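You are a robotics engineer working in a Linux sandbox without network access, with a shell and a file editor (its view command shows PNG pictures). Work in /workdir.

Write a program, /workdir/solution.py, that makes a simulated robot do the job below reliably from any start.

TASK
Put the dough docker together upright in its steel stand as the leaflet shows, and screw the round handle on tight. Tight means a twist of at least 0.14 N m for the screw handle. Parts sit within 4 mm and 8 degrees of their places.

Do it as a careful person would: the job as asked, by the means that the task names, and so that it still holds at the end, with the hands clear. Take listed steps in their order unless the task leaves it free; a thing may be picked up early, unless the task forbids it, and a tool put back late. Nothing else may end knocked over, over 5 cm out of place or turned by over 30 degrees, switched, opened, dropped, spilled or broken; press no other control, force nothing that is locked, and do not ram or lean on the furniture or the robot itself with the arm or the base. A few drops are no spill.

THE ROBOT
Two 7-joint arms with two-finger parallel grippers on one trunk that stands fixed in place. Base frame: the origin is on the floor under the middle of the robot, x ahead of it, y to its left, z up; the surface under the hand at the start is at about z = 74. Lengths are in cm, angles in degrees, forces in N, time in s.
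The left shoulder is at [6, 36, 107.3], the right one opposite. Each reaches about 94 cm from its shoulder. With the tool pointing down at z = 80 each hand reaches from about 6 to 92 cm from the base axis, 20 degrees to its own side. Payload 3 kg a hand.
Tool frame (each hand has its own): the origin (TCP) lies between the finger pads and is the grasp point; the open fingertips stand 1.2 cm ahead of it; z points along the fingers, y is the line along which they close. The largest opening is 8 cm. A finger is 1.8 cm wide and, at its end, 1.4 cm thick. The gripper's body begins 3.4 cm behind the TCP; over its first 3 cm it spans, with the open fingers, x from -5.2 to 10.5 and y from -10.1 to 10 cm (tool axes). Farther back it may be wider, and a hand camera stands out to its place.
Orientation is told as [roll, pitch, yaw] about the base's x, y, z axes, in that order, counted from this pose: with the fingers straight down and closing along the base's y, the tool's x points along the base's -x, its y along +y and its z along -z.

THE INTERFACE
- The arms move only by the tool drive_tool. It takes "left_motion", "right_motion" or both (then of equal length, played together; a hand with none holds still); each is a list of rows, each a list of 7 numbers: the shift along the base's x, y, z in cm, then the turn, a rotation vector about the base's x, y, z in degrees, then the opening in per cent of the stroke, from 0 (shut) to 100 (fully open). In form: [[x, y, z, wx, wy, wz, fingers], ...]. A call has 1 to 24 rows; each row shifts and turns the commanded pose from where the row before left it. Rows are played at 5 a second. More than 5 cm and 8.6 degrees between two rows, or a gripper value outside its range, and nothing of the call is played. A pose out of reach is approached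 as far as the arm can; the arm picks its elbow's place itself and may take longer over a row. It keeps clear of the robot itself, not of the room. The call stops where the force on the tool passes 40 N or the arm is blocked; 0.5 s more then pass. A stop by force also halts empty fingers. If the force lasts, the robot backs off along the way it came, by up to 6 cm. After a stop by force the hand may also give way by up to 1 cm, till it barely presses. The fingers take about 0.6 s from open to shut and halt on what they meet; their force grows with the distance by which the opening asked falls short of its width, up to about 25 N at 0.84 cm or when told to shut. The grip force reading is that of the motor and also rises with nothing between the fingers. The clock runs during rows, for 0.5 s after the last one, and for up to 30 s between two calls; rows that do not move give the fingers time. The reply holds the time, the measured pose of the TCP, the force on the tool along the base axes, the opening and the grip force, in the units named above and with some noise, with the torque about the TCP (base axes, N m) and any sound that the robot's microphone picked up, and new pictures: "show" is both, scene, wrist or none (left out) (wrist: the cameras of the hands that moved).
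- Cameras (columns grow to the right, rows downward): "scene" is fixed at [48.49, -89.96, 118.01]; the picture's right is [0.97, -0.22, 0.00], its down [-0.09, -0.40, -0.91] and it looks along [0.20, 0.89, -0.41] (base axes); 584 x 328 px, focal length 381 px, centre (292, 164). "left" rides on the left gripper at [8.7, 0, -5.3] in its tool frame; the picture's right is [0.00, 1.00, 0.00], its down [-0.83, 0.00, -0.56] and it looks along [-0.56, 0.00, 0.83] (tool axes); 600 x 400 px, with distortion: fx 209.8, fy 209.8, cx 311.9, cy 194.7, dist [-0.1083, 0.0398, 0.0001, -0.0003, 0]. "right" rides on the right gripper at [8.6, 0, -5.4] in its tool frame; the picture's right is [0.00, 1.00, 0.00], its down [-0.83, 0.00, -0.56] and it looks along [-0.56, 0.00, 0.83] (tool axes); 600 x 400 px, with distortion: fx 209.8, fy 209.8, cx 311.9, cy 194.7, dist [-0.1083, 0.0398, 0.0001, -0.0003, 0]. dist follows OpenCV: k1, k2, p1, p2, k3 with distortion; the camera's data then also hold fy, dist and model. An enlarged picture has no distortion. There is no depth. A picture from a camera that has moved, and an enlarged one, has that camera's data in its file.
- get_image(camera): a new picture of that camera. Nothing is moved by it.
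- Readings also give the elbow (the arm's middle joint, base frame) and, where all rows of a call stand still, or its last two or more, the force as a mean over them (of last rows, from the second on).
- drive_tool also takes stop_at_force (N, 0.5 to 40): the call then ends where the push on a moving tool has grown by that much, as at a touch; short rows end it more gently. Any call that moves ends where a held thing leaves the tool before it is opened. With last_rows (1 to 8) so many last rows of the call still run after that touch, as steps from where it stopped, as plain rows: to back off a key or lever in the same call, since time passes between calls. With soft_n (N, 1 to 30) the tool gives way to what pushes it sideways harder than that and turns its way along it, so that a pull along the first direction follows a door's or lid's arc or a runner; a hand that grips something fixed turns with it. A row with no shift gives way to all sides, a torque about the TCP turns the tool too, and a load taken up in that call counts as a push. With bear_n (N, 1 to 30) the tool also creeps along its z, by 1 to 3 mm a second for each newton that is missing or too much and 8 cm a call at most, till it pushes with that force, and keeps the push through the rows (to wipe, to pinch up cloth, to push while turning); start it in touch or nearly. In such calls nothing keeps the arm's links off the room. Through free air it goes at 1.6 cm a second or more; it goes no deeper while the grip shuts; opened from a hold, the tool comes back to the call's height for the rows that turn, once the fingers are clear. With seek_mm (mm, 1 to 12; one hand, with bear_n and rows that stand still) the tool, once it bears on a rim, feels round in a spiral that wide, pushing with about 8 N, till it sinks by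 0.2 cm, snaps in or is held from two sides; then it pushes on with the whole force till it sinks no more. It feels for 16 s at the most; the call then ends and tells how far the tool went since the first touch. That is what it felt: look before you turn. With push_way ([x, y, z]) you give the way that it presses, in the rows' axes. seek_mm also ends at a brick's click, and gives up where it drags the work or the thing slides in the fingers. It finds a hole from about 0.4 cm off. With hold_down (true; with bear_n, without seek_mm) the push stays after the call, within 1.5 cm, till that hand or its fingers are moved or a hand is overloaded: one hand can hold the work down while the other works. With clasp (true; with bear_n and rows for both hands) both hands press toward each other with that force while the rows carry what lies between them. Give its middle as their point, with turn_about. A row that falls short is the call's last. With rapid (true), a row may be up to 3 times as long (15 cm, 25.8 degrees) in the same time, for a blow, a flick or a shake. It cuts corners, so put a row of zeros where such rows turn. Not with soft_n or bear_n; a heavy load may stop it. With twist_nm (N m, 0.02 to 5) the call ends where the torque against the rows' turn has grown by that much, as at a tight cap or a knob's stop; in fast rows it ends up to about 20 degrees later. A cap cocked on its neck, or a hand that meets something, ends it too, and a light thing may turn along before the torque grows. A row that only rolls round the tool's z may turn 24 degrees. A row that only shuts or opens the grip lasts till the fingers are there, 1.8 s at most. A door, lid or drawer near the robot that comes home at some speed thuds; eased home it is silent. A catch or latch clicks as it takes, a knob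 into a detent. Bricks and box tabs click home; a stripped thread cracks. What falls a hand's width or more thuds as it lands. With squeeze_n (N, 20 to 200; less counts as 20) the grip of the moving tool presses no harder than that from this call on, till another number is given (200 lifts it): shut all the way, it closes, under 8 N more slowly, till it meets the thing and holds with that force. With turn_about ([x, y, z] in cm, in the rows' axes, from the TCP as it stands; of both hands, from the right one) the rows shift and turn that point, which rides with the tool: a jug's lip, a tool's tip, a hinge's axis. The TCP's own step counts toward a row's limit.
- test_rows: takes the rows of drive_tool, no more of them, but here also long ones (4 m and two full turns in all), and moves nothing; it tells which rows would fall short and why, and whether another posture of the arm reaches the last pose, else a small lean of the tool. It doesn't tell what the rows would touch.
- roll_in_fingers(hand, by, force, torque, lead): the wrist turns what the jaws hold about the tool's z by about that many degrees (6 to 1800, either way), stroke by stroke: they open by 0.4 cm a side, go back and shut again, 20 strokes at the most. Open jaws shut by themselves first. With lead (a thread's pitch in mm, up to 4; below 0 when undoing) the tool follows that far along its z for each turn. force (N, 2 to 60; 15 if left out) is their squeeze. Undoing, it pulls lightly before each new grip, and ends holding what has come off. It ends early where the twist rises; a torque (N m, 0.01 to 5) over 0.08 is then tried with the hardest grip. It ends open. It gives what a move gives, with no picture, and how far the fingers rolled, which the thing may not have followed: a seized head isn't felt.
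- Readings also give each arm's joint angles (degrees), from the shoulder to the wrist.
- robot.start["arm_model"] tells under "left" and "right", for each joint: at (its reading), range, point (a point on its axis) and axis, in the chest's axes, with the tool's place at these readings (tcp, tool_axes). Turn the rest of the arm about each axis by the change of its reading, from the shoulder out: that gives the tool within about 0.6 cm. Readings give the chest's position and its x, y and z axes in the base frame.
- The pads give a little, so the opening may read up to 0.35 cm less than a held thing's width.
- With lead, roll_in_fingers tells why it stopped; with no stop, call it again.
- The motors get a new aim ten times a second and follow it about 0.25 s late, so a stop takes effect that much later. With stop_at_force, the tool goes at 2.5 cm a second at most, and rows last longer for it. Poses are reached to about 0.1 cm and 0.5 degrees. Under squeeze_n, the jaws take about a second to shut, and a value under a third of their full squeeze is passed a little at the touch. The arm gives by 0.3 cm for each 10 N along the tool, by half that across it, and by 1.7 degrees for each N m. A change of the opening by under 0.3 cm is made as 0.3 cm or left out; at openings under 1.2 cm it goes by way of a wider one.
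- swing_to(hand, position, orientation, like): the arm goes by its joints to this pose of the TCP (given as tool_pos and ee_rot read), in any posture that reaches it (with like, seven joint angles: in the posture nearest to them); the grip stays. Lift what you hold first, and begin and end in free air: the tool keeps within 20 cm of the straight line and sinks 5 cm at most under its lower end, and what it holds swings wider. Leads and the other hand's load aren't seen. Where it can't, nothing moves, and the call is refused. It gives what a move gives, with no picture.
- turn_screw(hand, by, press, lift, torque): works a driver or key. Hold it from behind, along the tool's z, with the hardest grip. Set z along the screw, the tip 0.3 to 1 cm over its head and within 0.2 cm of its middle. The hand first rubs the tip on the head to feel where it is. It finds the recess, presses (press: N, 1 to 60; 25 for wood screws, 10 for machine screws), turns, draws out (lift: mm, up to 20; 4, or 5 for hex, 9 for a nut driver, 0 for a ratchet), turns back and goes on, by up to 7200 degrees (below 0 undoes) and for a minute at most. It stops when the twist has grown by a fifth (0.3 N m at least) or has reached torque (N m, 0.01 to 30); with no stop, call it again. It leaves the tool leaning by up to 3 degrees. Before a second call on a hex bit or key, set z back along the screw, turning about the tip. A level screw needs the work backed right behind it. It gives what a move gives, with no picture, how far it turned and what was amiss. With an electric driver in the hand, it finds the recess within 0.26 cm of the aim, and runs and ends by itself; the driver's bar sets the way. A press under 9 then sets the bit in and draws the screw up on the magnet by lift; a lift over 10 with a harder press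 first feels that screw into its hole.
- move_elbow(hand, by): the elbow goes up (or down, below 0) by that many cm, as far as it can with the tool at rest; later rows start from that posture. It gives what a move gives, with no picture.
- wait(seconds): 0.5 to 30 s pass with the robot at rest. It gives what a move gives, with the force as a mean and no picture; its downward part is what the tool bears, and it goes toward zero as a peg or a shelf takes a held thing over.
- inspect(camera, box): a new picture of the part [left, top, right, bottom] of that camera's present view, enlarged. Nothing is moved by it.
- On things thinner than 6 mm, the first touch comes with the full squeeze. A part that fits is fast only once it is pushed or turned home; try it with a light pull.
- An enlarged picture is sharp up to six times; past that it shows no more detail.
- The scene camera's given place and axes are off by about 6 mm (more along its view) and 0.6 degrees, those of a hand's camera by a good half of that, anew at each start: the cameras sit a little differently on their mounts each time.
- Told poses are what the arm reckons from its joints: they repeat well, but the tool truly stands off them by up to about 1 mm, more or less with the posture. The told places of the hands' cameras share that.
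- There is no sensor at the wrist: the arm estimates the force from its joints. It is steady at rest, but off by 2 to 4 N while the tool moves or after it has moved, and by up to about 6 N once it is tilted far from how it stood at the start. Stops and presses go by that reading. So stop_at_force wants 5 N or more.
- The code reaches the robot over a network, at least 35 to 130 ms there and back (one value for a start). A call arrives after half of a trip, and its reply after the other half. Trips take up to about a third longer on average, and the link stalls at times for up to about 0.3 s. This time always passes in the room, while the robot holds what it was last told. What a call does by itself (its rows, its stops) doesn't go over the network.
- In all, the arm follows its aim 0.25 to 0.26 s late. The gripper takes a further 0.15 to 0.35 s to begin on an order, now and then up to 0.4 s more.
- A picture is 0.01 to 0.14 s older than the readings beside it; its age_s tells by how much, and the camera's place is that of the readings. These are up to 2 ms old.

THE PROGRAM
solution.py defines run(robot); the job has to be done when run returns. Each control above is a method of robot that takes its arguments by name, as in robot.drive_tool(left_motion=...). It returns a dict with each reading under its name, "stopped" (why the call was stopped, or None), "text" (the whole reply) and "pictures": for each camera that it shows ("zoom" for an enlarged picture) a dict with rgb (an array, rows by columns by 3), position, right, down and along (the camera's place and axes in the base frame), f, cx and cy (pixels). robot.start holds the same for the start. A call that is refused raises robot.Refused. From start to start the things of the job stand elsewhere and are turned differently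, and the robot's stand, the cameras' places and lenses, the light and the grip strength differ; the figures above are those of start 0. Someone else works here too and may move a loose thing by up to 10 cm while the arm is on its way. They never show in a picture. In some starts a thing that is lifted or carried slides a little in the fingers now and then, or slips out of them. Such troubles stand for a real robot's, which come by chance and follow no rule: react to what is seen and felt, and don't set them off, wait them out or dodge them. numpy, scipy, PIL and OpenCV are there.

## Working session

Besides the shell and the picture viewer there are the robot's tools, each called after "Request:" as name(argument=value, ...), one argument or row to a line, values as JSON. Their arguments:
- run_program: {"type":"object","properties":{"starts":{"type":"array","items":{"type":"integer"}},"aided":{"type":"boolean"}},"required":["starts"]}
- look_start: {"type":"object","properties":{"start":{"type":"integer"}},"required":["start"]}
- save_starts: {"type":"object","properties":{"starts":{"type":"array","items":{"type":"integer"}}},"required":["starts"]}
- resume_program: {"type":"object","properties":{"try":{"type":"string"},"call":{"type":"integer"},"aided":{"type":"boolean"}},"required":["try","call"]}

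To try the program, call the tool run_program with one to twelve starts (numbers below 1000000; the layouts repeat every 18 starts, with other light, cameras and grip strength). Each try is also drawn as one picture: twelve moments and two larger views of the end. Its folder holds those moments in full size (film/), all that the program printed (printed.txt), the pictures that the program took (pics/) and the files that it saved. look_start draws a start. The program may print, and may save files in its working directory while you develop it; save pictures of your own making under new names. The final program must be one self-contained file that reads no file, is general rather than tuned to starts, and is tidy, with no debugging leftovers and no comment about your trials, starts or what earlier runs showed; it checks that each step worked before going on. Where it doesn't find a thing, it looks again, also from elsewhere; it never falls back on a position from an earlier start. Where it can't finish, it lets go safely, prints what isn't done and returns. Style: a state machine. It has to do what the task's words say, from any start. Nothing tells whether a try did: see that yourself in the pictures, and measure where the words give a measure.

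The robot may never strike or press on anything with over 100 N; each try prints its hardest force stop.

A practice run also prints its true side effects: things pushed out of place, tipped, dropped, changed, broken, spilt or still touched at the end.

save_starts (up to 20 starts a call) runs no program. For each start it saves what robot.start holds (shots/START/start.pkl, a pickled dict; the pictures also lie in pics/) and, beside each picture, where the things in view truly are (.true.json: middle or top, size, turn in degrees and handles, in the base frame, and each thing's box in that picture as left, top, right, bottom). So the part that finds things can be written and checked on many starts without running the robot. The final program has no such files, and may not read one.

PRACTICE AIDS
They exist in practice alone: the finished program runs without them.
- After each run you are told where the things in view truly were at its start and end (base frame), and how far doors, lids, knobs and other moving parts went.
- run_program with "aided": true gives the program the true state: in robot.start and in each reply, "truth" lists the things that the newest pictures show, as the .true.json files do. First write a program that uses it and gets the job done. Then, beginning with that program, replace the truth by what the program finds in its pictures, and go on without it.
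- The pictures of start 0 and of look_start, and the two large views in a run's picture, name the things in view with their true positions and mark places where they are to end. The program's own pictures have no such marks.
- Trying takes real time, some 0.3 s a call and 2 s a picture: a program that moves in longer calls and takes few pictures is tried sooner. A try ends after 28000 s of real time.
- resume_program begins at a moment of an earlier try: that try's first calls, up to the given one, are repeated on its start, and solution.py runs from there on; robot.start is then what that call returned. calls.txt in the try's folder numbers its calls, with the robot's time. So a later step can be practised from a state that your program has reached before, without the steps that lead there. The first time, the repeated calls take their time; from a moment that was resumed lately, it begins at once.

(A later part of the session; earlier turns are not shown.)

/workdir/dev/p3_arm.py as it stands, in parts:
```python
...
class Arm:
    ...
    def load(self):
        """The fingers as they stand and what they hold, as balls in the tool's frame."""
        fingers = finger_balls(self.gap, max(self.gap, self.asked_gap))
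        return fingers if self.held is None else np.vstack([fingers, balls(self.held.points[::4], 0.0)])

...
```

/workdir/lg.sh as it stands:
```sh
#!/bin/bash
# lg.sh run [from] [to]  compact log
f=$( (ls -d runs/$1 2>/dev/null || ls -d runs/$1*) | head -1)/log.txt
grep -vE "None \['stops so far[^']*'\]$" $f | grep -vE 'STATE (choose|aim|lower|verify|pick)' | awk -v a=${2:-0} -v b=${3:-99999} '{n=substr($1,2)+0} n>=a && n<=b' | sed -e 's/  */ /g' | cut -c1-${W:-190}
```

Request:
run_program(
  starts=[36,37,38,39,40,41,42,43,44,45,47,48],
  aided=true,
)

```text
start 36: the program ran to its end; ended at 562 s after 464 calls; force stops 0; side effects: docker pins is still touched; picture: runs/016_start36/film.png
truly, at the start (base frame, cm): docker axle middle [76.4, -27.0, 85.0], turned -92.0 degrees; guide wheel middle [57.4, -31.9, 75.6], turned 12.0 degrees; pin wheel middle [78.4, 15.0, 75.9], turned 12.0 degrees; spacer middle [77.9, -31.2, 75.7], turned 56.0 degrees; pin wheel middle [53.1, 22.6, 74.7], turned 158.0 degrees; spacer middle [77.2, -39.8, 75.7], turned 6.0 degrees; pin wheel middle [68.9, 12.9, 75.9], turned 16.0 degrees; spacer middle [80.9, -24.3, 75.7], turned 114.0 degrees; pin wheel middle [68.5, 22.2, 75.9], turned 51.0 degrees; guide wheel middle [48.5, -40.6, 74.5], turned -44.0 degrees; screw handle middle [63.0, -16.6, 75.2], turned -116.0 degrees; docker stand middle [69.5, -8.5, 76.6], turned -90.0 degrees; axle board middle [69.2, -32.2, 76.1], turned -92.0 degrees; pin wheel board middle [68.5, 15.5, 75.0], turned -90.0 degrees
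truly, at the end (base frame, cm): docker axle middle [69.5, -8.5, 84.8], turned -91.0 degrees; guide wheel middle [69.5, -8.5, 83.1], turned 116.0 degrees; pin wheel middle [69.5, -8.5, 86.7], turned 30.0 degrees; spacer middle [69.5, -8.5, 87.9], turned 148.0 degrees; pin wheel middle [42.2, 36.0, 101.0], turned 164.0 degrees; spacer middle [69.5, -8.5, 90.3], turned 67.0 degrees; pin wheel middle [69.5, -8.5, 84.3], turned 120.0 degrees; spacer middle [69.5, -8.4, 85.5], turned 118.0 degrees; pin wheel middle [69.5, -8.5, 89.1], turned -30.0 degrees; guide wheel middle [48.5, -40.6, 74.5], turned -44.0 degrees; screw handle middle [63.0, -16.6, 75.2], turned -116.0 degrees; axle board middle [69.2, -32.2, 76.1], turned -92.0 degrees; sprinkles middle [48.5, 69.5, 77.3], turned 0.0 degrees; pin wheel board middle [68.5, 15.5, 75.0], turned -90.0 degrees
Step 1: the axle is in place.
Setback: the right arm fell short of its pose.
Setback: the right arm fell short of its pose.
Setback: the right arm fell short of its pose.
Setback: the right arm fell short of its pose.
Step 2: the guide wheel is in place.
Step 3: the pin wheel is in place.
Step 4: the spacer is in place.
Step 5: the pin wheel is in place.
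Step 6: the spacer is in place.
Setback: the left arm fell short of its pose.
Setback: the left arm fell short of its pose.
Setback: the left arm fell short of its pose.
Step 7: the pin wheel is in place.
Step 8: the spacer is in place.
Setback: the left arm fell short of its pose.
Setback: the left arm fell short of its pose.
Setback: the left arm fell short of its pose.
Setback: the left arm fell short of its pose.
Setback: the left arm fell short of its pose.
Setback: the left arm fell short of its pose.
Setback: the left arm fell short of its pose.
Setback: the left arm fell short of its pose.
Setback: the left arm fell short of its pose.
Setback: the left arm fell short of its pose.
Not done: pin wheel, guide wheel, handle.

start 37: the program ran to its end; ended at 680 s after 394 calls; force stops 0; side effects: none; picture: runs/016_start37/film.png
truly, at the start (base frame, cm): docker axle middle [70.5, -22.0, 85.0], turned -90.0 degrees; guide wheel middle [53.4, -24.1, 75.7], turned 81.0 degrees; pin wheel middle [58.8, 10.9, 75.9], turned -139.0 degrees; spacer middle [61.2, -16.8, 75.2], turned -36.0 degrees; pin wheel middle [48.3, 26.1, 74.7], turned 23.0 degrees; spacer middle [61.7, -38.2, 75.1], turned -164.0 degrees; pin wheel middle [68.3, 10.7, 75.9], turned 136.0 degrees; spacer middle [77.9, -33.9, 74.5], turned 56.0 degrees; pin wheel middle [64.1, 23.8, 75.9], turned 146.0 degrees; guide wheel middle [55.1, -36.3, 75.7], turned 104.0 degrees; screw handle middle [64.8, -29.5, 76.4], turned -74.0 degrees; axle board middle [63.5, -27.5, 76.1], turned -90.0 degrees; pin wheel board middle [62.7, 19.8, 75.0], turned -90.0 degrees; docker stand middle [64.5, -3.5, 76.6], turned -90.0 degrees; docker leaflet middle [90.9, -8.2, 87.3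], turned -91.0 degrees
truly, at the end (base frame, cm): docker axle middle [64.5, -3.5, 84.8], turned -90.0 degrees; guide wheel middle [64.5, -3.5, 83.1], turned 103.0 degrees; pin wheel middle [64.5, -3.4, 86.7], turned -179.0 degrees; spacer middle [64.4, -3.4, 85.5], turned 91.0 degrees; pin wheel middle [64.5, -3.5, 91.4], turned -29.0 degrees; spacer middle [64.5, -3.4, 90.2], turned 20.0 degrees; pin wheel middle [64.5, -3.5, 84.3], turned 118.0 degrees; spacer middle [64.4, -3.4, 87.9], turned 78.0 degrees; pin wheel middle [64.5, -3.4, 89.0], turned 121.0 degrees; guide wheel middle [64.5, -3.5, 92.6], turned 117.0 degrees; screw handle middle [64.5, -3.5, 96.8], turned 76.0 degrees; axle board middle [63.5, -27.5, 76.1], turned -90.0 degrees; pin wheel board middle [62.7, 19.8, 75.0], turned -90.0 degrees
Step 1: the axle is in place.
Step 2: the guide wheel is in place.
Step 3: the pin wheel is in place.
Step 4: the spacer is in place.
Step 5: the pin wheel is in place.
Step 6: the spacer is in place.
Step 7: the pin wheel is in place.
Step 8: the spacer is in place.
Step 9: the pin wheel is in place.
Step 10: the guide wheel is in place.
Setback: the handle slipped out of the fingers.
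Step 11: the handle is in place.
Done: the docker is together and its handle is tight.

start 38: the program ran to its end; ended at 690 s after 393 calls; force stops 0; side effects: none; picture: runs/016_start38/film.png
truly, at the start (base frame, cm): docker axle middle [70.4, -16.5, 85.0], turned -89.0 degrees; guide wheel middle [56.7, -11.8, 75.6], turned 81.0 degrees; pin wheel middle [61.4, 17.1, 75.9], turned 155.0 degrees; spacer middle [50.3, -17.8, 75.0], turned 74.0 degrees; pin wheel middle [55.0, 35.0, 75.7], turned -117.0 degrees; spacer middle [63.6, -24.1, 75.7], turned 166.0 degrees; pin wheel middle [72.4, 22.2, 75.9], turned -49.0 degrees; spacer middle [74.1, -13.1, 75.7], turned 5.0 degrees; pin wheel middle [70.5, 30.9, 75.9], turned 10.0 degrees; guide wheel middle [51.8, -27.7, 75.7], turned 26.0 degrees; screw handle middle [72.3, -21.4, 76.4], turned 119.0 degrees; axle board middle [63.5, -22.1, 76.1], turned -89.0 degrees; pin wheel board middle [62.9, 25.2, 75.0], turned -84.0 degrees; docker stand middle [64.5, 1.5, 76.6], turned -90.0 degrees; docker leaflet middle [90.6, -0.5, 87.3], turned -89.0 degrees
truly, at the end (base frame, cm): docker axle middle [64.5, 1.5, 84.8], turned -90.0 degrees; guide wheel middle [64.5, 1.5, 83.1], turned 19.0 degrees; pin wheel middle [64.5, 1.5, 84.3], turned 150.0 degrees; spacer middle [64.5, 1.5, 87.9], turned -24.0 degrees; pin wheel middle [64.5, 1.5, 91.4], turned 151.0 degrees; spacer middle [64.5, 1.5, 90.2], turned 132.0 degrees; pin wheel middle [64.5, 1.5, 86.7], turned -89.0 degrees; spacer middle [64.5, 1.5, 85.5], turned 3.0 degrees; pin wheel middle [64.5, 1.5, 89.0], turned 0.0 degrees; guide wheel middle [64.5, 1.5, 92.6], turned 145.0 degrees; screw handle middle [64.5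, 1.5, 96.8], turned 134.0 degrees; pin wheel board middle [62.9, 25.2, 75.0], turned -84.0 degrees; axle board middle [63.5, -22.1, 76.1], turned -89.0 degrees
Step 1: the axle is in place.
Step 2: the guide wheel is in place.
Step 3: the pin wheel is in place.
Step 4: the spacer is in place.
Step 5: the pin wheel is in place.
Step 6: the spacer is in place.
Step 7: the pin wheel is in place.
Step 8: the spacer is in place.
Step 9: the pin wheel is in place.
Step 10: the guide wheel is in place.
Step 11: the handle is in place.
Done: the docker is together and its handle is tight.

start 39: the program ran to its end; ended at 655 s after 369 calls; force stops 0; side effects: none; picture: runs/016_start39/film.png
truly, at the start (base frame, cm): docker axle middle [75.9, -28.3, 85.0], turned -92.0 degrees; guide wheel middle [79.3, -42.0, 75.7], turned 152.0 degrees; pin wheel middle [65.0, 10.2, 75.9], turned -43.0 degrees; spacer middle [64.4, -34.2, 75.7], turned -101.0 degrees; pin wheel middle [64.8, 30.7, 74.7], turned -124.0 degrees; spacer middle [80.0, -25.7, 75.7], turned 25.0 degrees; pin wheel middle [79.1, 11.4, 75.4], turned -161.0 degrees; spacer middle [71.3, -38.7, 75.7], turned -56.0 degrees; pin wheel middle [71.3, 21.7, 75.9], turned -89.0 degrees; guide wheel middle [59.5, -39.8, 75.7], turned -165.0 degrees; screw handle middle [71.1, -33.2, 76.4], turned 111.0 degrees; axle board middle [68.8, -33.6, 76.1], turned -92.0 degrees; pin wheel board middle [67.4, 17.1, 75.0], turned -89.0 degrees; docker stand middle [69.5, -8.5, 76.6], turned -90.0 degrees
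truly, at the end (base frame, cm): docker axle middle [69.5, -8.5, 84.8], turned -90.0 degrees; guide wheel middle [69.5, -8.5, 92.6], turned 180.0 degrees; pin wheel middle [69.5, -8.5, 84.3], turned -60.0 degrees; spacer middle [69.5, -8.5, 87.9], turned -88.0 degrees; pin wheel middle [69.5, -8.5, 91.4], turned 120.0 degrees; spacer middle [69.5, -8.5, 85.5], turned 22.0 degrees; pin wheel middle [69.5, -8.5, 86.7], turned -150.0 degrees; spacer middle [69.5, -8.5, 90.2], turned -81.0 degrees; pin wheel middle [69.5, -8.5, 89.0], turned -30.0 degrees; guide wheel middle [69.5, -8.5, 83.1], turned -135.0 degrees; screw handle middle [69.5, -8.5, 96.8], turned 115.0 degrees; axle board middle [68.8, -33.6, 76.1], turned -92.0 degrees; pin wheel board middle [67.4, 17.1, 75.0], turned -89.0 degrees; sprinkles middle [48.5, 69.5, 77.3], turned 0.0 degrees
Step 1: the axle is in place.
Step 2: the guide wheel is in place.
Step 3: the pin wheel is in place.
Step 4: the spacer is in place.
Step 5: the pin wheel is in place.
Step 6: the spacer is in place.
Step 7: the pin wheel is in place.
Step 8: the spacer is in place.
Setback: the left arm fell short of its pose.
Setback: the left arm fell short of its pose.
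Setback: the left arm fell short of its pose.
Step 9: the pin wheel is in place.
Step 10: the guide wheel is in place.
Step 11: the handle is in place.
Done: the docker is together and its handle is tight.

start 40: the program ran to its end; ended at 655 s after 402 calls; force stops 0; side effects: none; picture: runs/016_start40/film.png
truly, at the start (base frame, cm): docker axle middle [70.5, -22.0, 85.0], turned -90.0 degrees; guide wheel middle [66.5, -37.2, 75.7], turned -178.0 degrees; pin wheel middle [57.5, 16.1, 75.9], turned -81.0 degrees; spacer middle [65.4, -21.0, 75.7], turned 59.0 degrees; pin wheel middle [48.3, 27.0, 74.7], turned 89.0 degrees; spacer middle [58.5, -22.8, 75.7], turned 105.0 degrees; pin wheel middle [74.0, 16.4, 75.9], turned 159.0 degrees; spacer middle [74.0, -35.5, 75.7], turned -21.0 degrees; pin wheel middle [63.1, 30.5, 75.9], turned -37.0 degrees; guide wheel middle [45.5, -31.6, 74.5], turned 164.0 degrees; screw handle middle [59.8, -33.2, 76.4], turned 36.0 degrees; axle board middle [63.5, -27.5, 76.1], turned -90.0 degrees; pin wheel board middle [62.6, 22.0, 75.0], turned -81.0 degrees; docker stand middle [64.5, -3.5, 76.6], turned -90.0 degrees
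truly, at the end (base frame, cm): docker axle middle [64.5, -3.5, 84.8], turned -93.0 degrees; guide wheel middle [64.5, -3.5, 83.1], turned -151.0 degrees; pin wheel middle [64.5, -3.5, 84.3], turned -121.0 degrees; spacer middle [64.5, -3.5, 85.5], turned 44.0 degrees; pin wheel middle [64.5, -3.5, 91.4], turned -2.0 degrees; spacer middle [64.5, -3.5, 87.9], turned 107.0 degrees; pin wheel middle [64.5, -3.4, 86.7], turned 118.0 degrees; spacer middle [64.5, -3.5, 90.2], turned 7.0 degrees; pin wheel middle [64.5, -3.5, 89.0], turned -62.0 degrees; guide wheel middle [64.5, -3.5, 92.6], turned 146.0 degrees; screw handle middle [64.5, -3.5, 96.8], turned -110.0 degrees; axle board middle [63.5, -27.5, 76.1], turned -90.0 degrees; pin wheel board middle [62.6, 22.0, 75.0], turned -81.0 degrees
Setback: the axle slipped out of the fingers.
Step 1: the axle is in place.
Step 2: the guide wheel is in place.
Step 3: the pin wheel is in place.
Step 4: the spacer is in place.
Step 5: the pin wheel is in place.
Step 6: the spacer is in place.
Step 7: the pin wheel is in place.
Step 8: the spacer is in place.
Step 9: the pin wheel is in place.
Step 10: the guide wheel is in place.
Step 11: the handle is in place.
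Done: the docker is together and its handle is tight.

start 41: the program ran to its end; ended at 524 s after 457 calls; force stops 0; side effects: none; picture: runs/016_start41/film.png
truly, at the start (base frame, cm): docker axle middle [70.5, -27.0, 85.0], turned -90.0 degrees; guide wheel middle [51.3, -24.8, 75.5], turned -121.0 degrees; pin wheel middle [56.7, 5.7, 75.9], turned 8.0 degrees; spacer middle [63.0, -38.7, 75.7], turned -70.0 degrees; pin wheel middle [47.7, 18.2, 74.7], turned 66.0 degrees; spacer middle [67.4, -42.0, 75.7], turned 51.0 degrees; pin wheel middle [73.0, 10.0, 75.9], turned -180.0 degrees; spacer middle [74.7, -37.3, 75.7], turned -151.0 degrees; pin wheel middle [66.8, 23.0, 75.9], turned -54.0 degrees; guide wheel middle [52.6, -34.7, 75.7], turned 115.0 degrees; screw handle middle [54.9, -49.7, 75.2], turned -131.0 degrees; pin wheel board middle [63.5, 15.5, 75.0], turned -90.0 degrees; docker stand middle [64.5, -8.5, 76.6], turned -90.0 degrees; axle board middle [63.5, -32.5, 76.1], turned -90.0 degrees; docker leaflet middle [90.2, -6.5, 87.3], turned -91.0 degrees
truly, at the end (base frame, cm): docker axle middle [64.5, -8.5, 84.8], turned -90.0 degrees; guide wheel middle [64.5, -8.5, 83.1], turned -139.0 degrees; pin wheel middle [64.5, -8.5, 84.3], turned -29.0 degrees; spacer middle [64.5, -8.4, 85.5], turned -93.0 degrees; pin wheel middle [47.7, 18.2, 74.7], turned 66.0 degrees; spacer middle [67.4, -42.0, 75.7], turned 51.0 degrees; pin wheel middle [64.4, -8.4, 86.7], turned 148.0 degrees; spacer middle [64.5, -8.4, 87.9], turned -132.0 degrees; pin wheel middle [67.9, 7.2, 75.9], turned -141.0 degrees; guide wheel middle [52.6, -34.7, 75.7], turned 115.0 degrees; screw handle middle [54.9, -49.7, 75.2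], turned -131.0 degrees; axle board middle [63.5, -32.5, 76.1], turned -90.0 degrees; pin wheel board middle [63.5, 15.5, 75.0], turned -90.0 degrees; sprinkles middle [43.5, 69.5, 77.3], turned 0.0 degrees; docker stand middle [64.5, -8.5, 76.6], turned -90.0 degrees
Step 1: the axle is in place.
Step 2: the guide wheel is in place.
Step 3: the pin wheel is in place.
Step 4: the spacer is in place.
Setback: the pin wheel is not where it was.
Step 5: the pin wheel is in place.
Step 6: the spacer is in place.
Setback: the pin wheel slipped out of the fingers.
Setback: the pin wheel slipped out of the fingers.
Setback: the left arm fell short of its pose.
Setback: the left arm fell short of its pose.
Setback: the left arm fell short of its pose.
Setback: the left arm fell short of its pose.
Setback: the left arm fell short of its pose.
Setback: the left arm fell short of its pose.
Setback: the left arm fell short of its pose.
Setback: the left arm fell short of its pose.
Not done: pin wheel, spacer, pin wheel, guide wheel, handle.

start 42: the program ran to its end; ended at 850 s after 512 calls; force stops 0; side effects: none; picture: runs/016_start42/film.png
truly, at the start (base frame, cm): docker axle middle [75.0, -22.4, 85.0], turned -88.0 degrees; guide wheel middle [56.9, -23.0, 75.7], turned -13.0 degrees; pin wheel middle [66.4, 13.3, 75.9], turned 100.0 degrees; spacer middle [64.3, -26.0, 75.7], turned 150.0 degrees; pin wheel middle [63.8, 33.0, 75.0], turned -51.0 degrees; spacer middle [81.0, -21.1, 74.5], turned 81.0 degrees; pin wheel middle [76.8, 16.8, 75.9], turned 176.0 degrees; spacer middle [80.6, -25.3, 74.5], turned 29.0 degrees; pin wheel middle [78.0, 29.0, 75.9], turned -47.0 degrees; guide wheel middle [61.3, -36.3, 75.7], turned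 -139.0 degrees; screw handle middle [76.1, -36.7, 76.4], turned 116.0 degrees; pin wheel board middle [69.1, 21.5, 75.0], turned -85.0 degrees; docker stand middle [69.5, -3.5, 76.6], turned -90.0 degrees
truly, at the end (base frame, cm): docker axle middle [69.5, -3.5, 84.8], turned -90.0 degrees; guide wheel middle [69.5, -3.4, 83.1], turned -57.0 degrees; pin wheel middle [69.4, -3.4, 84.3], turned 92.0 degrees; spacer middle [69.4, -3.4, 87.9], turned -179.0 degrees; pin wheel middle [69.4, -3.5, 91.4], turned -178.0 degrees; spacer middle [69.4, -3.4, 85.5], turned 101.0 degrees; pin wheel middle [69.4, -3.5, 86.7], turned 152.0 degrees; spacer middle [69.4, -3.5, 90.2], turned 52.0 degrees; pin wheel middle [69.4, -3.5, 89.0], turned -88.0 degrees; guide wheel middle [69.4, -3.5, 92.6], turned -75.0 degrees; screw handle middle [69.5, -3.5, 96.8], turned -92.0 degrees; axle board middle [68.1, -28.1, 76.1], turned -88.0 degrees; pin wheel board middle [69.1, 21.5, 75.0], turned -85.0 degrees
Step 1: the axle is in place.
Step 2: the guide wheel is in place.
Step 3: the pin wheel is in place.
Setback: the spacer is not where it was.
Step 4: the spacer is in place.
Step 5: the pin wheel is in place.
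Step 6: the spacer is in place.
Setback: the pin wheel slipped out of the fingers.
Step 7: the pin wheel is in place.
Step 8: the spacer is in place.
Step 9: the pin wheel is in place.
Step 10: the guide wheel is in place.
Setback: the handle slipped out of the fingers.
Setback: the handle slipped out of the fingers.
Step 11: the handle is in place.
Done: the docker is together and its handle is tight.

start 43: the program ran to its end; ended at 673 s after 379 calls; force stops 0; side effects: none; picture: runs/016_start43/film.png
truly, at the start (base frame, cm): docker axle middle [75.5, -22.0, 85.0], turned -90.0 degrees; guide wheel middle [80.1, -37.6, 75.5], turned 84.0 degrees; pin wheel middle [60.6, 13.0, 75.9], turned -94.0 degrees; spacer middle [61.1, -26.8, 75.7], turned -106.0 degrees; pin wheel middle [58.8, 31.7, 75.4], turned -86.0 degrees; spacer middle [55.9, -29.0, 75.0], turned 159.0 degrees; pin wheel middle [77.9, 9.3, 75.4], turned -34.0 degrees; spacer middle [79.6, -20.8, 75.7], turned 176.0 degrees; pin wheel middle [74.2, 27.4, 75.9], turned -19.0 degrees; guide wheel middle [61.8, -34.4, 75.7], turned 8.0 degrees; screw handle middle [67.6, -29.1, 76.4], turned -70.0 degrees; pin wheel board middle [68.5, 20.5, 75.0], turned -90.0 degrees; axle board middle [68.5, -27.5, 76.1], turned -90.0 degrees; docker stand middle [69.5, -3.5, 76.6], turned -90.0 degrees
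truly, at the end (base frame, cm): docker axle middle [69.5, -3.5, 84.8], turned -91.0 degrees; guide wheel middle [69.5, -3.5, 92.6], turned 114.0 degrees; pin wheel middle [69.5, -3.5, 86.7], turned -90.0 degrees; spacer middle [69.5, -3.5, 87.9], turned -84.0 degrees; pin wheel middle [69.5, -3.4, 91.4], turned 148.0 degrees; spacer middle [69.5, -3.5, 90.2], turned -163.0 degrees; pin wheel middle [69.5, -3.5, 84.3], turned -63.0 degrees; spacer middle [69.5, -3.5, 85.5], turned 162.0 degrees; pin wheel middle [69.5, -3.5, 89.0], turned -120.0 degrees; guide wheel middle [69.5, -3.4, 83.1], turned -26.0 degrees; screw handle middle [69.5, -3.5, 96.8], turned -22.0 degrees; axle board middle [68.5, -27.5, 76.1], turned -90.0 degrees; pin wheel board middle [68.5, 20.5, 75.0], turned -90.0 degrees
Step 1: the axle is in place.
Step 2: the guide wheel is in place.
Step 3: the pin wheel is in place.
Step 4: the spacer is in place.
Step 5: the pin wheel is in place.
Step 6: the spacer is in place.
Step 7: the pin wheel is in place.
Step 8: the spacer is in place.
Step 9: the pin wheel is in place.
Step 10: the guide wheel is in place.
Step 11: the handle is in place.
Done: the docker is together and its handle is tight.

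start 44: the program ran to its end; ended at 591 s after 338 calls; force stops 0; side effects: none; picture: runs/016_start44/film.png
truly, at the start (base frame, cm): docker axle middle [70.5, -27.0, 85.0], turned -90.0 degrees; guide wheel middle [60.4, -23.1, 75.7], turned 174.0 degrees; pin wheel middle [56.9, 9.3, 75.9], turned -85.0 degrees; spacer middle [66.0, -42.1, 75.7], turned 28.0 degrees; pin wheel middle [54.8, 23.9, 75.9], turned -76.0 degrees; spacer middle [66.0, -31.4, 75.7], turned -90.0 degrees; pin wheel middle [70.4, 10.5, 75.9], turned 135.0 degrees; spacer middle [52.4, -31.8, 75.7], turned 53.0 degrees; pin wheel middle [67.8, 26.2, 75.5], turned 179.0 degrees; guide wheel middle [51.4, -38.9, 75.5], turned 45.0 degrees; screw handle middle [58.9, -33.6, 76.4], turned -152.0 degrees; pin wheel board middle [62.4, 14.8, 75.0], turned -85.0 degrees; docker stand middle [64.5, -8.5, 76.6], turned -90.0 degrees; axle board middle [63.5, -32.5, 76.1], turned -90.0 degrees
truly, at the end (base frame, cm): docker axle middle [64.5, -8.4, 84.8], turned -90.0 degrees; guide wheel middle [64.5, -8.4, 83.1], turned -172.0 degrees; pin wheel middle [64.5, -8.4, 84.3], turned -120.0 degrees; spacer middle [64.6, -8.5, 90.2], turned 63.0 degrees; pin wheel middle [64.6, -8.4, 89.0], turned 150.0 degrees; spacer middle [64.5, -8.4, 85.5], turned -25.0 degrees; pin wheel middle [64.6, -8.5, 86.7], turned 121.0 degrees; spacer middle [64.5, -8.5, 87.9], turned 68.0 degrees; pin wheel middle [64.6, -8.4, 91.4], turned 29.0 degrees; guide wheel middle [64.6, -8.4, 92.6], turned 20.0 degrees; screw handle middle [64.5, -8.4, 96.8], turned -165.0 degrees; axle board middle [63.5, -32.5, 76.1], turned -90.0 degrees; pin wheel board middle [62.4, 14.8, 75.0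], turned -85.0 degrees; sprinkles middle [43.5, 69.5, 77.3], turned 0.0 degrees; docker stand middle [64.5, -8.5, 76.6], turned -90.0 degrees
Step 1: the axle is in place.
Step 2: the guide wheel is in place.
Step 3: the pin wheel is in place.
Step 4: the spacer is in place.
Step 5: the pin wheel is in place.
Step 6: the spacer is in place.
Step 7: the pin wheel is in place.
Step 8: the spacer is in place.
Step 9: the pin wheel is in place.
Step 10: the guide wheel is in place.
Step 11: the handle is in place.
Done: the docker is together and its handle is tight.

start 45: the program ran to its end; ended at 1001 s after 628 calls; force stops 0; side effects: none; picture: runs/016_start45/film.png
truly, at the start (base frame, cm): docker axle middle [75.1, -22.6, 85.0], turned -91.0 degrees; guide wheel middle [57.6, -24.7, 75.7], turned -110.0 degrees; pin wheel middle [60.2, 14.4, 75.9], turned -67.0 degrees; spacer middle [64.0, -28.0, 75.7], turned -24.0 degrees; pin wheel middle [63.8, 28.1, 75.9], turned -69.0 degrees; spacer middle [70.7, -35.7, 75.7], turned -108.0 degrees; pin wheel middle [72.3, 10.3, 75.1], turned -100.0 degrees; spacer middle [75.4, -16.9, 74.5], turned -148.0 degrees; pin wheel middle [79.8, 31.7, 75.1], turned -89.0 degrees; guide wheel middle [61.0, -36.3, 75.7], turned 149.0 degrees; screw handle middle [78.1, -31.3, 76.4], turned -107.0 degrees; pin wheel board middle [69.1, 21.5, 75.0], turned -81.0 degrees; axle board middle [68.0, -28.0, 76.1], turned -91.0 degrees; docker stand middle [69.5, -3.5, 76.6], turned -90.0 degrees
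truly, at the end (base frame, cm): docker axle middle [75.7, -4.8, 79.1], turned -100.0 degrees; guide wheel middle [74.1, -4.6, 79.5], turned -77.0 degrees; pin wheel middle [77.6, -5.2, 78.5], turned -99.0 degrees; spacer middle [78.7, -5.3, 78.2], turned -170.0 degrees; pin wheel middle [79.9, -5.5, 77.9], turned -77.0 degrees; spacer middle [81.0, -5.7, 77.6], turned -91.0 degrees; pin wheel middle [75.2, -4.8, 79.2], turned -109.0 degrees; pin wheel middle [82.2, -5.9, 77.3], turned -13.0 degrees; guide wheel middle [83.3, -6.1, 77.0], turned -81.0 degrees; screw handle middle [87.2, -6.7, 76.0], turned 59.0 degrees; axle board middle [68.0, -28.0, 76.1], turned -91.0 degrees; pin wheel board middle [69.1, 21.5, 75.0], turned -81.0 degrees
Step 1: the axle is in place.
Step 2: the guide wheel is in place.
Step 3: the pin wheel is in place.
Step 4: the spacer is in place.
Step 5: the pin wheel is in place.
Step 6: the spacer is in place.
Step 7: the pin wheel is in place.
Step 8: the spacer is in place.
Step 9: the pin wheel is in place.
Step 10: the guide wheel is in place.
Setback: the handle is not in its place.
Setback: the handle is not in its place.
Setback: the handle is not in its place.
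Setback: the handle is not in its place.
Setback: no handle is in sight and within reach.
Setback: no handle is in sight and within reach.
Setback: no handle is in sight and within reach.
Setback: no handle is in sight and within reach.
Setback: no handle is in sight and within reach.
Setback: no handle is in sight and within reach.
Not done: handle.

start 47: the program ran to its end; ended at 410 s after 338 calls; force stops 0; side effects: none; picture: runs/016_start47/film.png
truly, at the start (base frame, cm): docker axle middle [75.5, -22.0, 85.0], turned -90.0 degrees; guide wheel middle [78.2, -34.7, 75.7], turned -43.0 degrees; pin wheel middle [71.2, 30.1, 75.9], turned 141.0 degrees; spacer middle [83.3, -20.9, 74.5], turned -115.0 degrees; pin wheel middle [51.2, 19.4, 74.7], turned 156.0 degrees; spacer middle [75.2, -27.1, 75.7], turned 13.0 degrees; pin wheel middle [71.3, 10.0, 75.5], turned 39.0 degrees; spacer middle [70.6, -18.1, 75.7], turned 16.0 degrees; pin wheel middle [80.3, 28.8, 75.5], turned 9.0 degrees; guide wheel middle [56.6, -34.8, 75.6], turned 17.0 degrees; screw handle middle [70.0, -46.4, 75.2], turned -87.0 degrees; pin wheel board middle [69.5, 20.8, 75.0], turned -85.0 degrees; docker stand middle [69.5, -3.5, 76.6], turned -90.0 degrees; axle board middle [68.5, -27.5, 76.1], turned -90.0 degrees
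truly, at the end (base frame, cm): docker axle middle [69.5, -3.5, 84.8], turned -90.0 degrees; guide wheel middle [69.5, -3.6, 83.1], turned -1.0 degrees; pin wheel middle [71.2, 30.1, 75.9], turned 141.0 degrees; spacer middle [83.3, -20.9, 74.5], turned -115.0 degrees; pin wheel middle [51.2, 19.4, 74.7], turned 156.0 degrees; spacer middle [75.2, -27.1, 75.7], turned 13.0 degrees; pin wheel middle [69.5, -3.6, 84.3], turned 90.0 degrees; spacer middle [51.9, 4.0, 74.5], turned 105.0 degrees; pin wheel middle [80.3, 28.8, 75.5], turned 9.0 degrees; guide wheel middle [56.6, -34.8, 75.6], turned 17.0 degrees; screw handle middle [70.0, -46.4, 75.2], turned -87.0 degrees; axle board middle [68.5, -27.5, 76.1], turned -90.0 degrees; pin wheel board middle [69.5, 20.8, 75.0], turned -85.0 degrees
Step 1: the axle is in place.
Step 2: the guide wheel is in place.
Step 3: the pin wheel is in place.
Setback: the spacer is not where it was.
Setback: the spacer is not where it was.
Setback: the spacer is not where it was.
Setback: the spacer is not where it was.
Setback: the right arm fell short of its pose.
Setback: the right arm fell short of its pose.
Setback: the right arm fell short of its pose.
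Setback: the right arm fell short of its pose.
Setback: the right arm fell short of its pose.
Setback: the right arm fell short of its pose.
Not done: spacer, pin wheel, spacer, pin wheel, spacer, pin wheel, guide wheel, handle.

start 48: the program ran to its end; ended at 1163 s after 701 calls; force stops 2, the hardest at 58 N; side effects: none; picture: runs/016_start48/film.png
truly, at the start (base frame, cm): docker axle middle [78.8, -6.6, 85.0], turned -85.0 degrees; guide wheel middle [84.8, -21.8, 75.5], turned -27.0 degrees; pin wheel middle [62.3, 27.0, 75.9], turned -123.0 degrees; spacer middle [85.0, -9.1, 75.0], turned -94.0 degrees; pin wheel middle [64.6, 41.9, 75.9], turned 75.0 degrees; spacer middle [78.9, 1.1, 74.5], turned 125.0 degrees; pin wheel middle [82.6, 34.4, 75.9], turned -119.0 degrees; spacer middle [73.6, -22.5, 75.7], turned 19.0 degrees; pin wheel middle [80.9, 43.6, 75.9], turned 138.0 degrees; guide wheel middle [61.2, -22.9, 75.5], turned 82.0 degrees; screw handle middle [72.4, -9.1, 76.4], turned 58.0 degrees; axle board middle [72.3, -12.7, 76.1], turned -85.0 degrees; docker stand middle [74.5, 11.5, 76.6], turned -90.0 degrees; pin wheel board middle [72.8, 35.1, 75.0], turned -91.0 degrees
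truly, at the end (base frame, cm): docker axle middle [61.6, 19.2, 76.6], turned 164.0 degrees; guide wheel middle [62.1, 20.8, 76.6], turned -16.0 degrees; pin wheel middle [61.8, 19.6, 76.7], turned 164.0 degrees; spacer middle [60.8, 16.1, 76.6], turned -16.0 degrees; pin wheel middle [60.4, 14.9, 76.7], turned -16.0 degrees; spacer middle [61.4, 18.5, 76.6], turned -16.0 degrees; pin wheel middle [61.1, 17.3, 76.7], turned 164.0 degrees; spacer middle [60.1, 13.8, 76.6], turned 164.0 degrees; pin wheel middle [59.8, 12.6, 76.7], turned -16.0 degrees; guide wheel middle [59.4, 11.4, 76.6], turned -16.0 degrees; screw handle middle [58.4, 7.6, 76.6], turned 164.0 degrees; pin wheel board middle [73.5, 36.9, 75.0], turned -99.0 degrees
Step 1: the axle is in place.
Step 2: the guide wheel is in place.
Step 3: the pin wheel is in place.
The handle is in the way of the spacer and is taken first.
Step 4: the spacer is in place.
Step 5: the pin wheel is in place.
Step 6: the spacer is in place.
Step 7: the pin wheel is in place.
Step 8: the spacer is in place.
Step 9: the pin wheel is in place.
Setback: the guide wheel slipped out of the fingers.
Step 10: the guide wheel is in place.
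Setback: the handle is not in its place.
Setback: the handle slipped out of the fingers.
Setback: the handle is not where it was.
Setback: the handle is not where it was.
Setback: the handle is not where it was.
Setback: no handle is in sight and within reach.
Setback: the left arm was stopped: stopped in row 1 (left hand): the force on the tool passed its limit at 40 N (the readings are from after the stop); the commanded pose is now the measured one.
Setback: the handle slipped out of the fingers.
Setback: the handle is not where it was.
Setback: the handle is not where it was.
Not done: handle.
```

```bash
cd /workdir; grep -n "SETBACK" runs/016_start36/log.txt | head -5 | cut -c1-150; W=330 ./lg.sh 016_start36 95 116 | head -40
```

```text
43:[118 t130] SETBACK the right arm fell short of its pose
49:[122 t134] SETBACK the right arm fell short of its pose
64:[153 t169] SETBACK the right arm fell short of its pose
70:[157 t172] SETBACK the right arm fell short of its pose
128:[269 t321] SETBACK the left arm fell short of its pose
[102 t110] fit#16 axle [99, 101] [69.48 -8.45 94.65] axis [-0. -0. 1.] tilt 0.2 yaw -0.1 score 0.70 (0.0s)
[102 t110] plan guide wheel right [ 57.45 -31.87 76.74 -0. 3.25 -1.69] held [-0.06 0. 1.12] tau 30 gap 7.0 cost 5.3 without [] (0.3s)
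[104 t113] fit#17 guide wheel [35, 37, 103] [ 57.43 -31.86 75.61] axis [-0.45 0.01 0.89] tilt 26.7 yaw 179.6 score 0.93 (0.0s)
[114 t125] inhand#18 guide wheel [113] [-0.02 0.04 1.16] moved [-0.03 0.04 0.09] [ 0.31 0.34 -1.09] scores [0.93 0.93 0.35 0.41] gap 4.96
[114 t125] mouth#19 [110, 112] [69.45 -8.45 94.56] axis [ 0. -0.01 1. ] tilt 0.4 yaw -0.1 score 0.73
[115 t128] drive_tool right {} pos [64.76, 0.7, 98.87] [0.0, 30.2, 61.6] F [-1.0, 0.7, -1.5] T [0.04, -0.25, -0.04] gap 4.96 | None ['right hand out of reach, approached as far as the arm can: row 6 (row 6: the arm is stretched; short by 0.6 cm and 6.0 degrees)']
[116 t128] drive_tool right {} pos [64.74, 0.55, 98.79] [0.2, 30.1, 60.5] F [-1.9, 0.2, -2.1] T [0.05, -0.43, -0.08] gap 4.96 | None ['right hand out of reach, approached as far as the arm can: row 1 (row 1: the arm is stretched; short by 0.6 cm and 6.0 degrees)']
```

```bash
cd /workdir && n=$(grep "STATE screw" runs/016_start45/log.txt | head -1 | sed 's/\[\([0-9]*\).*/\1/'); W=420 ./lg.sh 016_start45 $((n-8)) $((n+24))
```

```text
[340 t464] inhand#61 handle [339] [0.02 0.02 2.19] moved [ 0. 0.03 -0.03] [-0.02 -0.09 -0.81] scores [0.85 0.86 0.44 0.43] gap 2.33
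[340 t464] mouth#62 [336, 338] [69.48 -3.37 94.7 ] axis [0.01 0.02 1. ] tilt 1.3 yaw -0.1 score 0.59
[345 t469] STATE screw 10
[346 t471] drive_tool right {'stop_at_force': 7} pos [69.49, -3.4, 99.78] [0.0, 0.3, 29.2] F [1.8, 0.8, 1.5] T [-0.05, 0.5, -0.19] gap 2.33 | stopped in row 1 (right hand): the force on the tool changed by as much as was asked; the commanded pose now lies on the row's line, as far along as the tool got ["stopped in row 1 (right hand): the force on the tool changed by as much as was asked; the commanded pose now lies 
[347 t473] drive_tool right {'bear_n': 5} pos [69.47, -3.45, 99.74] [0.2, 0.1, -61.3] F [1.3, -0.6, 2.9] T [-0.04, 0.31, -0.13] gap 2.33 | None []
[348 t474] STATE tighten 10
[351 t538] roll_in_fingers right {'hand': 'right', 'by': 900, 'force': 20, 'torque': 0.25, 'lead': 1.25} pos [69.48, -3.47, 99.23] [0.9, 0.2, -61.5] F [0.7, -1.8, 0.4] T [0.22, 0.27, -0.2] gap 3.74 | None ['fingers rolled: 900.0', 'strokes: 6']
[353 t604] roll_in_fingers right {'hand': 'right', 'by': 900, 'force': 20, 'torque': 0.25, 'lead': 1.25} pos [69.36, -3.5, 99.2] [0.1, 0.0, -61.7] F [2.0, -0.2, 0.1] T [0.07, 0.44, -0.21] gap 3.74 | None ['fingers rolled: 900.0', 'strokes: 6']
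[355 t642] roll_in_fingers right {'hand': 'right', 'by': 900, 'force': 20, 'torque': 0.25, 'lead': 1.25} pos [69.52, -3.54, 99.37] [0.0, -0.2, 65.1] F [1.3, -0.1, 1.3] T [-0.05, 0.2, -0.25] gap 3.74 | the twist at the wrist rose to the torque asked for ['fingers rolled: 262.0', 'strokes: 4', 'stopped: the twist at the wrist rose to the torque asked for']
[358 t657] roll_in_fingers right {'hand': 'right', 'by': 900, 'force': 20, 'torque': 0.25, 'lead': 1.25} pos [69.54, -3.37, 99.42] [0.1, 0.2, 56.1] F [0.2, -1.7, -1.7] T [0.35, 0.24, -0.18] gap 3.63 | the twist at the wrist rose to the torque asked for ['fingers rolled: 3.0', 'strokes: 2', 'stopped: the twist at the wrist rose to the torque asked for']
[363 t662] fit#63 handle [360, 362] [69.15 -3.26 96.73] axis [ 0.03 -0.02 1. ] tilt 1.9 yaw -1.8 score 0.06 (0.1s)
[367 t665] fit#64 handle [364, 366] [69.63 -3.31 96.86] axis [0.01 0. 1. ] tilt 0.5 yaw -1.1 score 0.06 (0.1s)
[367 t665] SETBACK the handle is not in its place
[367 t665] STATE recover 10
[367 t665] STATE survey 10
```

```bash
cd /workdir && python3 - <<'E'
import pickle,numpy as np
for run,a,b in (('016_start45',344,368),):
    R=pickle.load(open(f'runs/{run}/rec.pkl','rb'))
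    for i in range(a,b):
        n,k,r=R['rec'][i]
        if not isinstance(r,dict): continue
        T={t['name']:t for t in r.get('truth',[])}
        mot=k.get('right_motion')
        print(i+1,n,r['time'],r['right_tool_pos'],r['right_ee_rot'],'gap',r['right_finger_gap'],'grip',r['right_grip_force'],'F',r['right_force'],'rows',None if mot is None else (len(mot),np.round(np.sum(mot,0)[:6],2).tolist(),round(mot[-1][6],1)),[ (nm,T[nm]['centre'],T[nm]['tilt']) for nm in ('docker axle','screw handle') if nm in T], [l for l in r['text'].split('\n') if 'heard' in l])
E
```

```text
345 drive_tool 469.3 [69.46, -3.34, 100.76] [0.0, 0.4, 29.2] gap 2.33 grip 39.0 F [1.4, 0.1, 0.6] rows (1, [-0.03, 0.03, 0.0, -0.17, 0.23, -0.42], 0.0) [('docker axle', [69.5, -3.4, 84.8], 0), ('screw handle', [69.4, -3.4, 98.6], 1)] []
346 drive_tool 470.8 [69.49, -3.4, 99.78] [0.0, 0.3, 29.2] gap 2.33 grip 38.7 F [1.8, 0.8, 1.5] rows (1, [0.0, 0.0, -1.6, 0.0, 0.0, 0.0], 0.0) [('docker axle', [69.5, -3.4, 84.8], 0), ('screw handle', [69.5, -3.4, 97.6], 0)] []
347 drive_tool 472.6 [69.47, -3.45, 99.74] [0.2, 0.1, -61.3] gap 2.33 grip 38.8 F [1.3, -0.6, 2.9] rows (6, [0, 0, 0, 0, 0, -90], 0) [('docker axle', [69.5, -3.5, 84.8], 0), ('screw handle', [69.5, -3.5, 97.6], 0)] []
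348 drive_tool 473.8 [69.41, -3.37, 99.45] [0.2, 0.1, -60.8] gap 4.03 grip 0.1 F [0.2, -1.7, 1.1] rows (1, [0.0, 0.0, 0.0, 0.0, 0.0, 0.0], 50.0) [('docker axle', [69.5, -3.5, 84.8], 0), ('screw handle', [69.5, -3.5, 97.6], 0)] []
349 drive_tool 474.7 [69.48, -3.31, 99.14] [0.2, 0.1, -60.8] gap 4.03 grip 0.1 F [0.7, -0.1, 0.2] rows (1, [-0.01, 0.08, -0.34, -0.18, 0.13, 0.0], 50.0) [('docker axle', [69.5, -3.5, 84.8], 0), ('screw handle', [69.5, -3.5, 97.6], 0)] []
350 drive_tool 475.5 [69.43, -3.38, 99.42] [-0.3, -0.1, -61.2] gap 4.03 grip 0.0 F [1.9, 0.0, 0.2] rows (1, [-0.02, -0.06, 0.26, -0.18, 0.13, -0.5], 50.0) [('docker axle', [69.5, -3.5, 84.8], 0), ('screw handle', [69.5, -3.5, 97.6], 0)] []
351 roll_in_fingers 537.8 [69.48, -3.47, 99.23] [0.9, 0.2, -61.5] gap 3.74 grip 0.1 F [0.7, -1.8, 0.4] rows None [('docker axle', [69.5, -3.5, 84.8], 0), ('screw handle', [69.5, -3.5, 97.3], 0)] []
352 drive_tool 539.1 [69.4, -3.37, 99.37] [0.1, -0.1, -61.5] gap 4.03 grip 0.0 F [0.7, -0.5, 2.2] rows (1, [-0.02, 0.1, 0.17, -0.61, 0.7, 0.0], 50.0) [('docker axle', [69.5, -3.5, 84.8], 0), ('screw handle', [69.5, -3.5, 97.3], 0)] []
353 roll_in_fingers 603.5 [69.36, -3.5, 99.2] [0.1, 0.0, -61.7] gap 3.74 grip 0.2 F [2.0, -0.2, 0.1] rows None [('docker axle', [69.5, -3.5, 84.8], 0), ('screw handle', [69.5, -3.5, 96.9], 0)] []
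354 drive_tool 604.9 [69.43, -3.42, 99.38] [0.1, 0.0, -61.7] gap 4.03 grip 0.0 F [1.5, -1.4, 0.0] rows (1, [0.1, 0.13, 0.2, -0.05, 0.09, -0.0], 50.0) [('docker axle', [69.5, -3.5, 84.8], 0), ('screw handle', [69.5, -3.5, 96.9], 0)] []
355 roll_in_fingers 642.1 [69.52, -3.54, 99.37] [0.0, -0.2, 65.1] gap 3.74 grip 0.0 F [1.3, -0.1, 1.3] rows None [('docker axle', [69.5, -3.5, 84.8], 0), ('screw handle', [69.5, -3.5, 96.8], 0)] []
356 drive_tool 643.4 [69.42, -3.32, 99.34] [0.0, -0.2, 65.1] gap 4.03 grip 0.0 F [1.1, -1.5, 1.8] rows (1, [-0.06, 0.17, 0.03, -0.18, 0.08, 0.0], 50.0) [('docker axle', [69.5, -3.5, 84.8], 0), ('screw handle', [69.5, -3.5, 96.8], 0)] []
357 drive_tool 644.2 [69.5, -3.37, 99.46] [0.2, 0.3, 65.1] gap 4.03 grip 0.0 F [0.8, 0.2, 1.4] rows (1, [0.04, -0.05, 0.06, -0.18, 0.08, 0.0], 50.0) [('docker axle', [69.5, -3.5, 84.8], 0), ('screw handle', [69.5, -3.5, 96.8], 0)] []
358 roll_in_fingers 657.2 [69.54, -3.37, 99.42] [0.1, 0.2, 56.1] gap 3.63 grip 0.1 F [0.2, -1.7, -1.7] rows None [('docker axle', [69.7, -3.6, 84.8], 2), ('screw handle', [69.9, -3.8, 96.9], 2)] []
359 drive_tool 658.6 [69.48, -3.42, 105.52] [0.1, 0.1, 56.1] gap 4.03 grip 0.0 F [1.8, 0.7, -1.3] rows (4, [0.0, 0.0, 6.0, 0.0, 0.0, 0.0], 50.0) [('docker axle', [70.3, -4.1, 89.0], 1), ('screw handle', [70.2, -4.0, 101.1], 1)] []
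360 drive_tool 660.2 [73.66, -7.69, 104.34] [0.0, 0.2, 27.2] gap 7.99 grip 0.1 F [1.9, 0.5, -0.7] rows (5, [4.15, -4.24, -1.12, 0.06, -0.21, -28.87], 100.0) [('docker axle', [74.0, -4.0, 88.6], 21), ('screw handle', [78.4, -3.9, 99.8], 21)] []Traceback (most recent call last):
  File "<stdin>", line 9, in <module>
KeyError: 'time'
```

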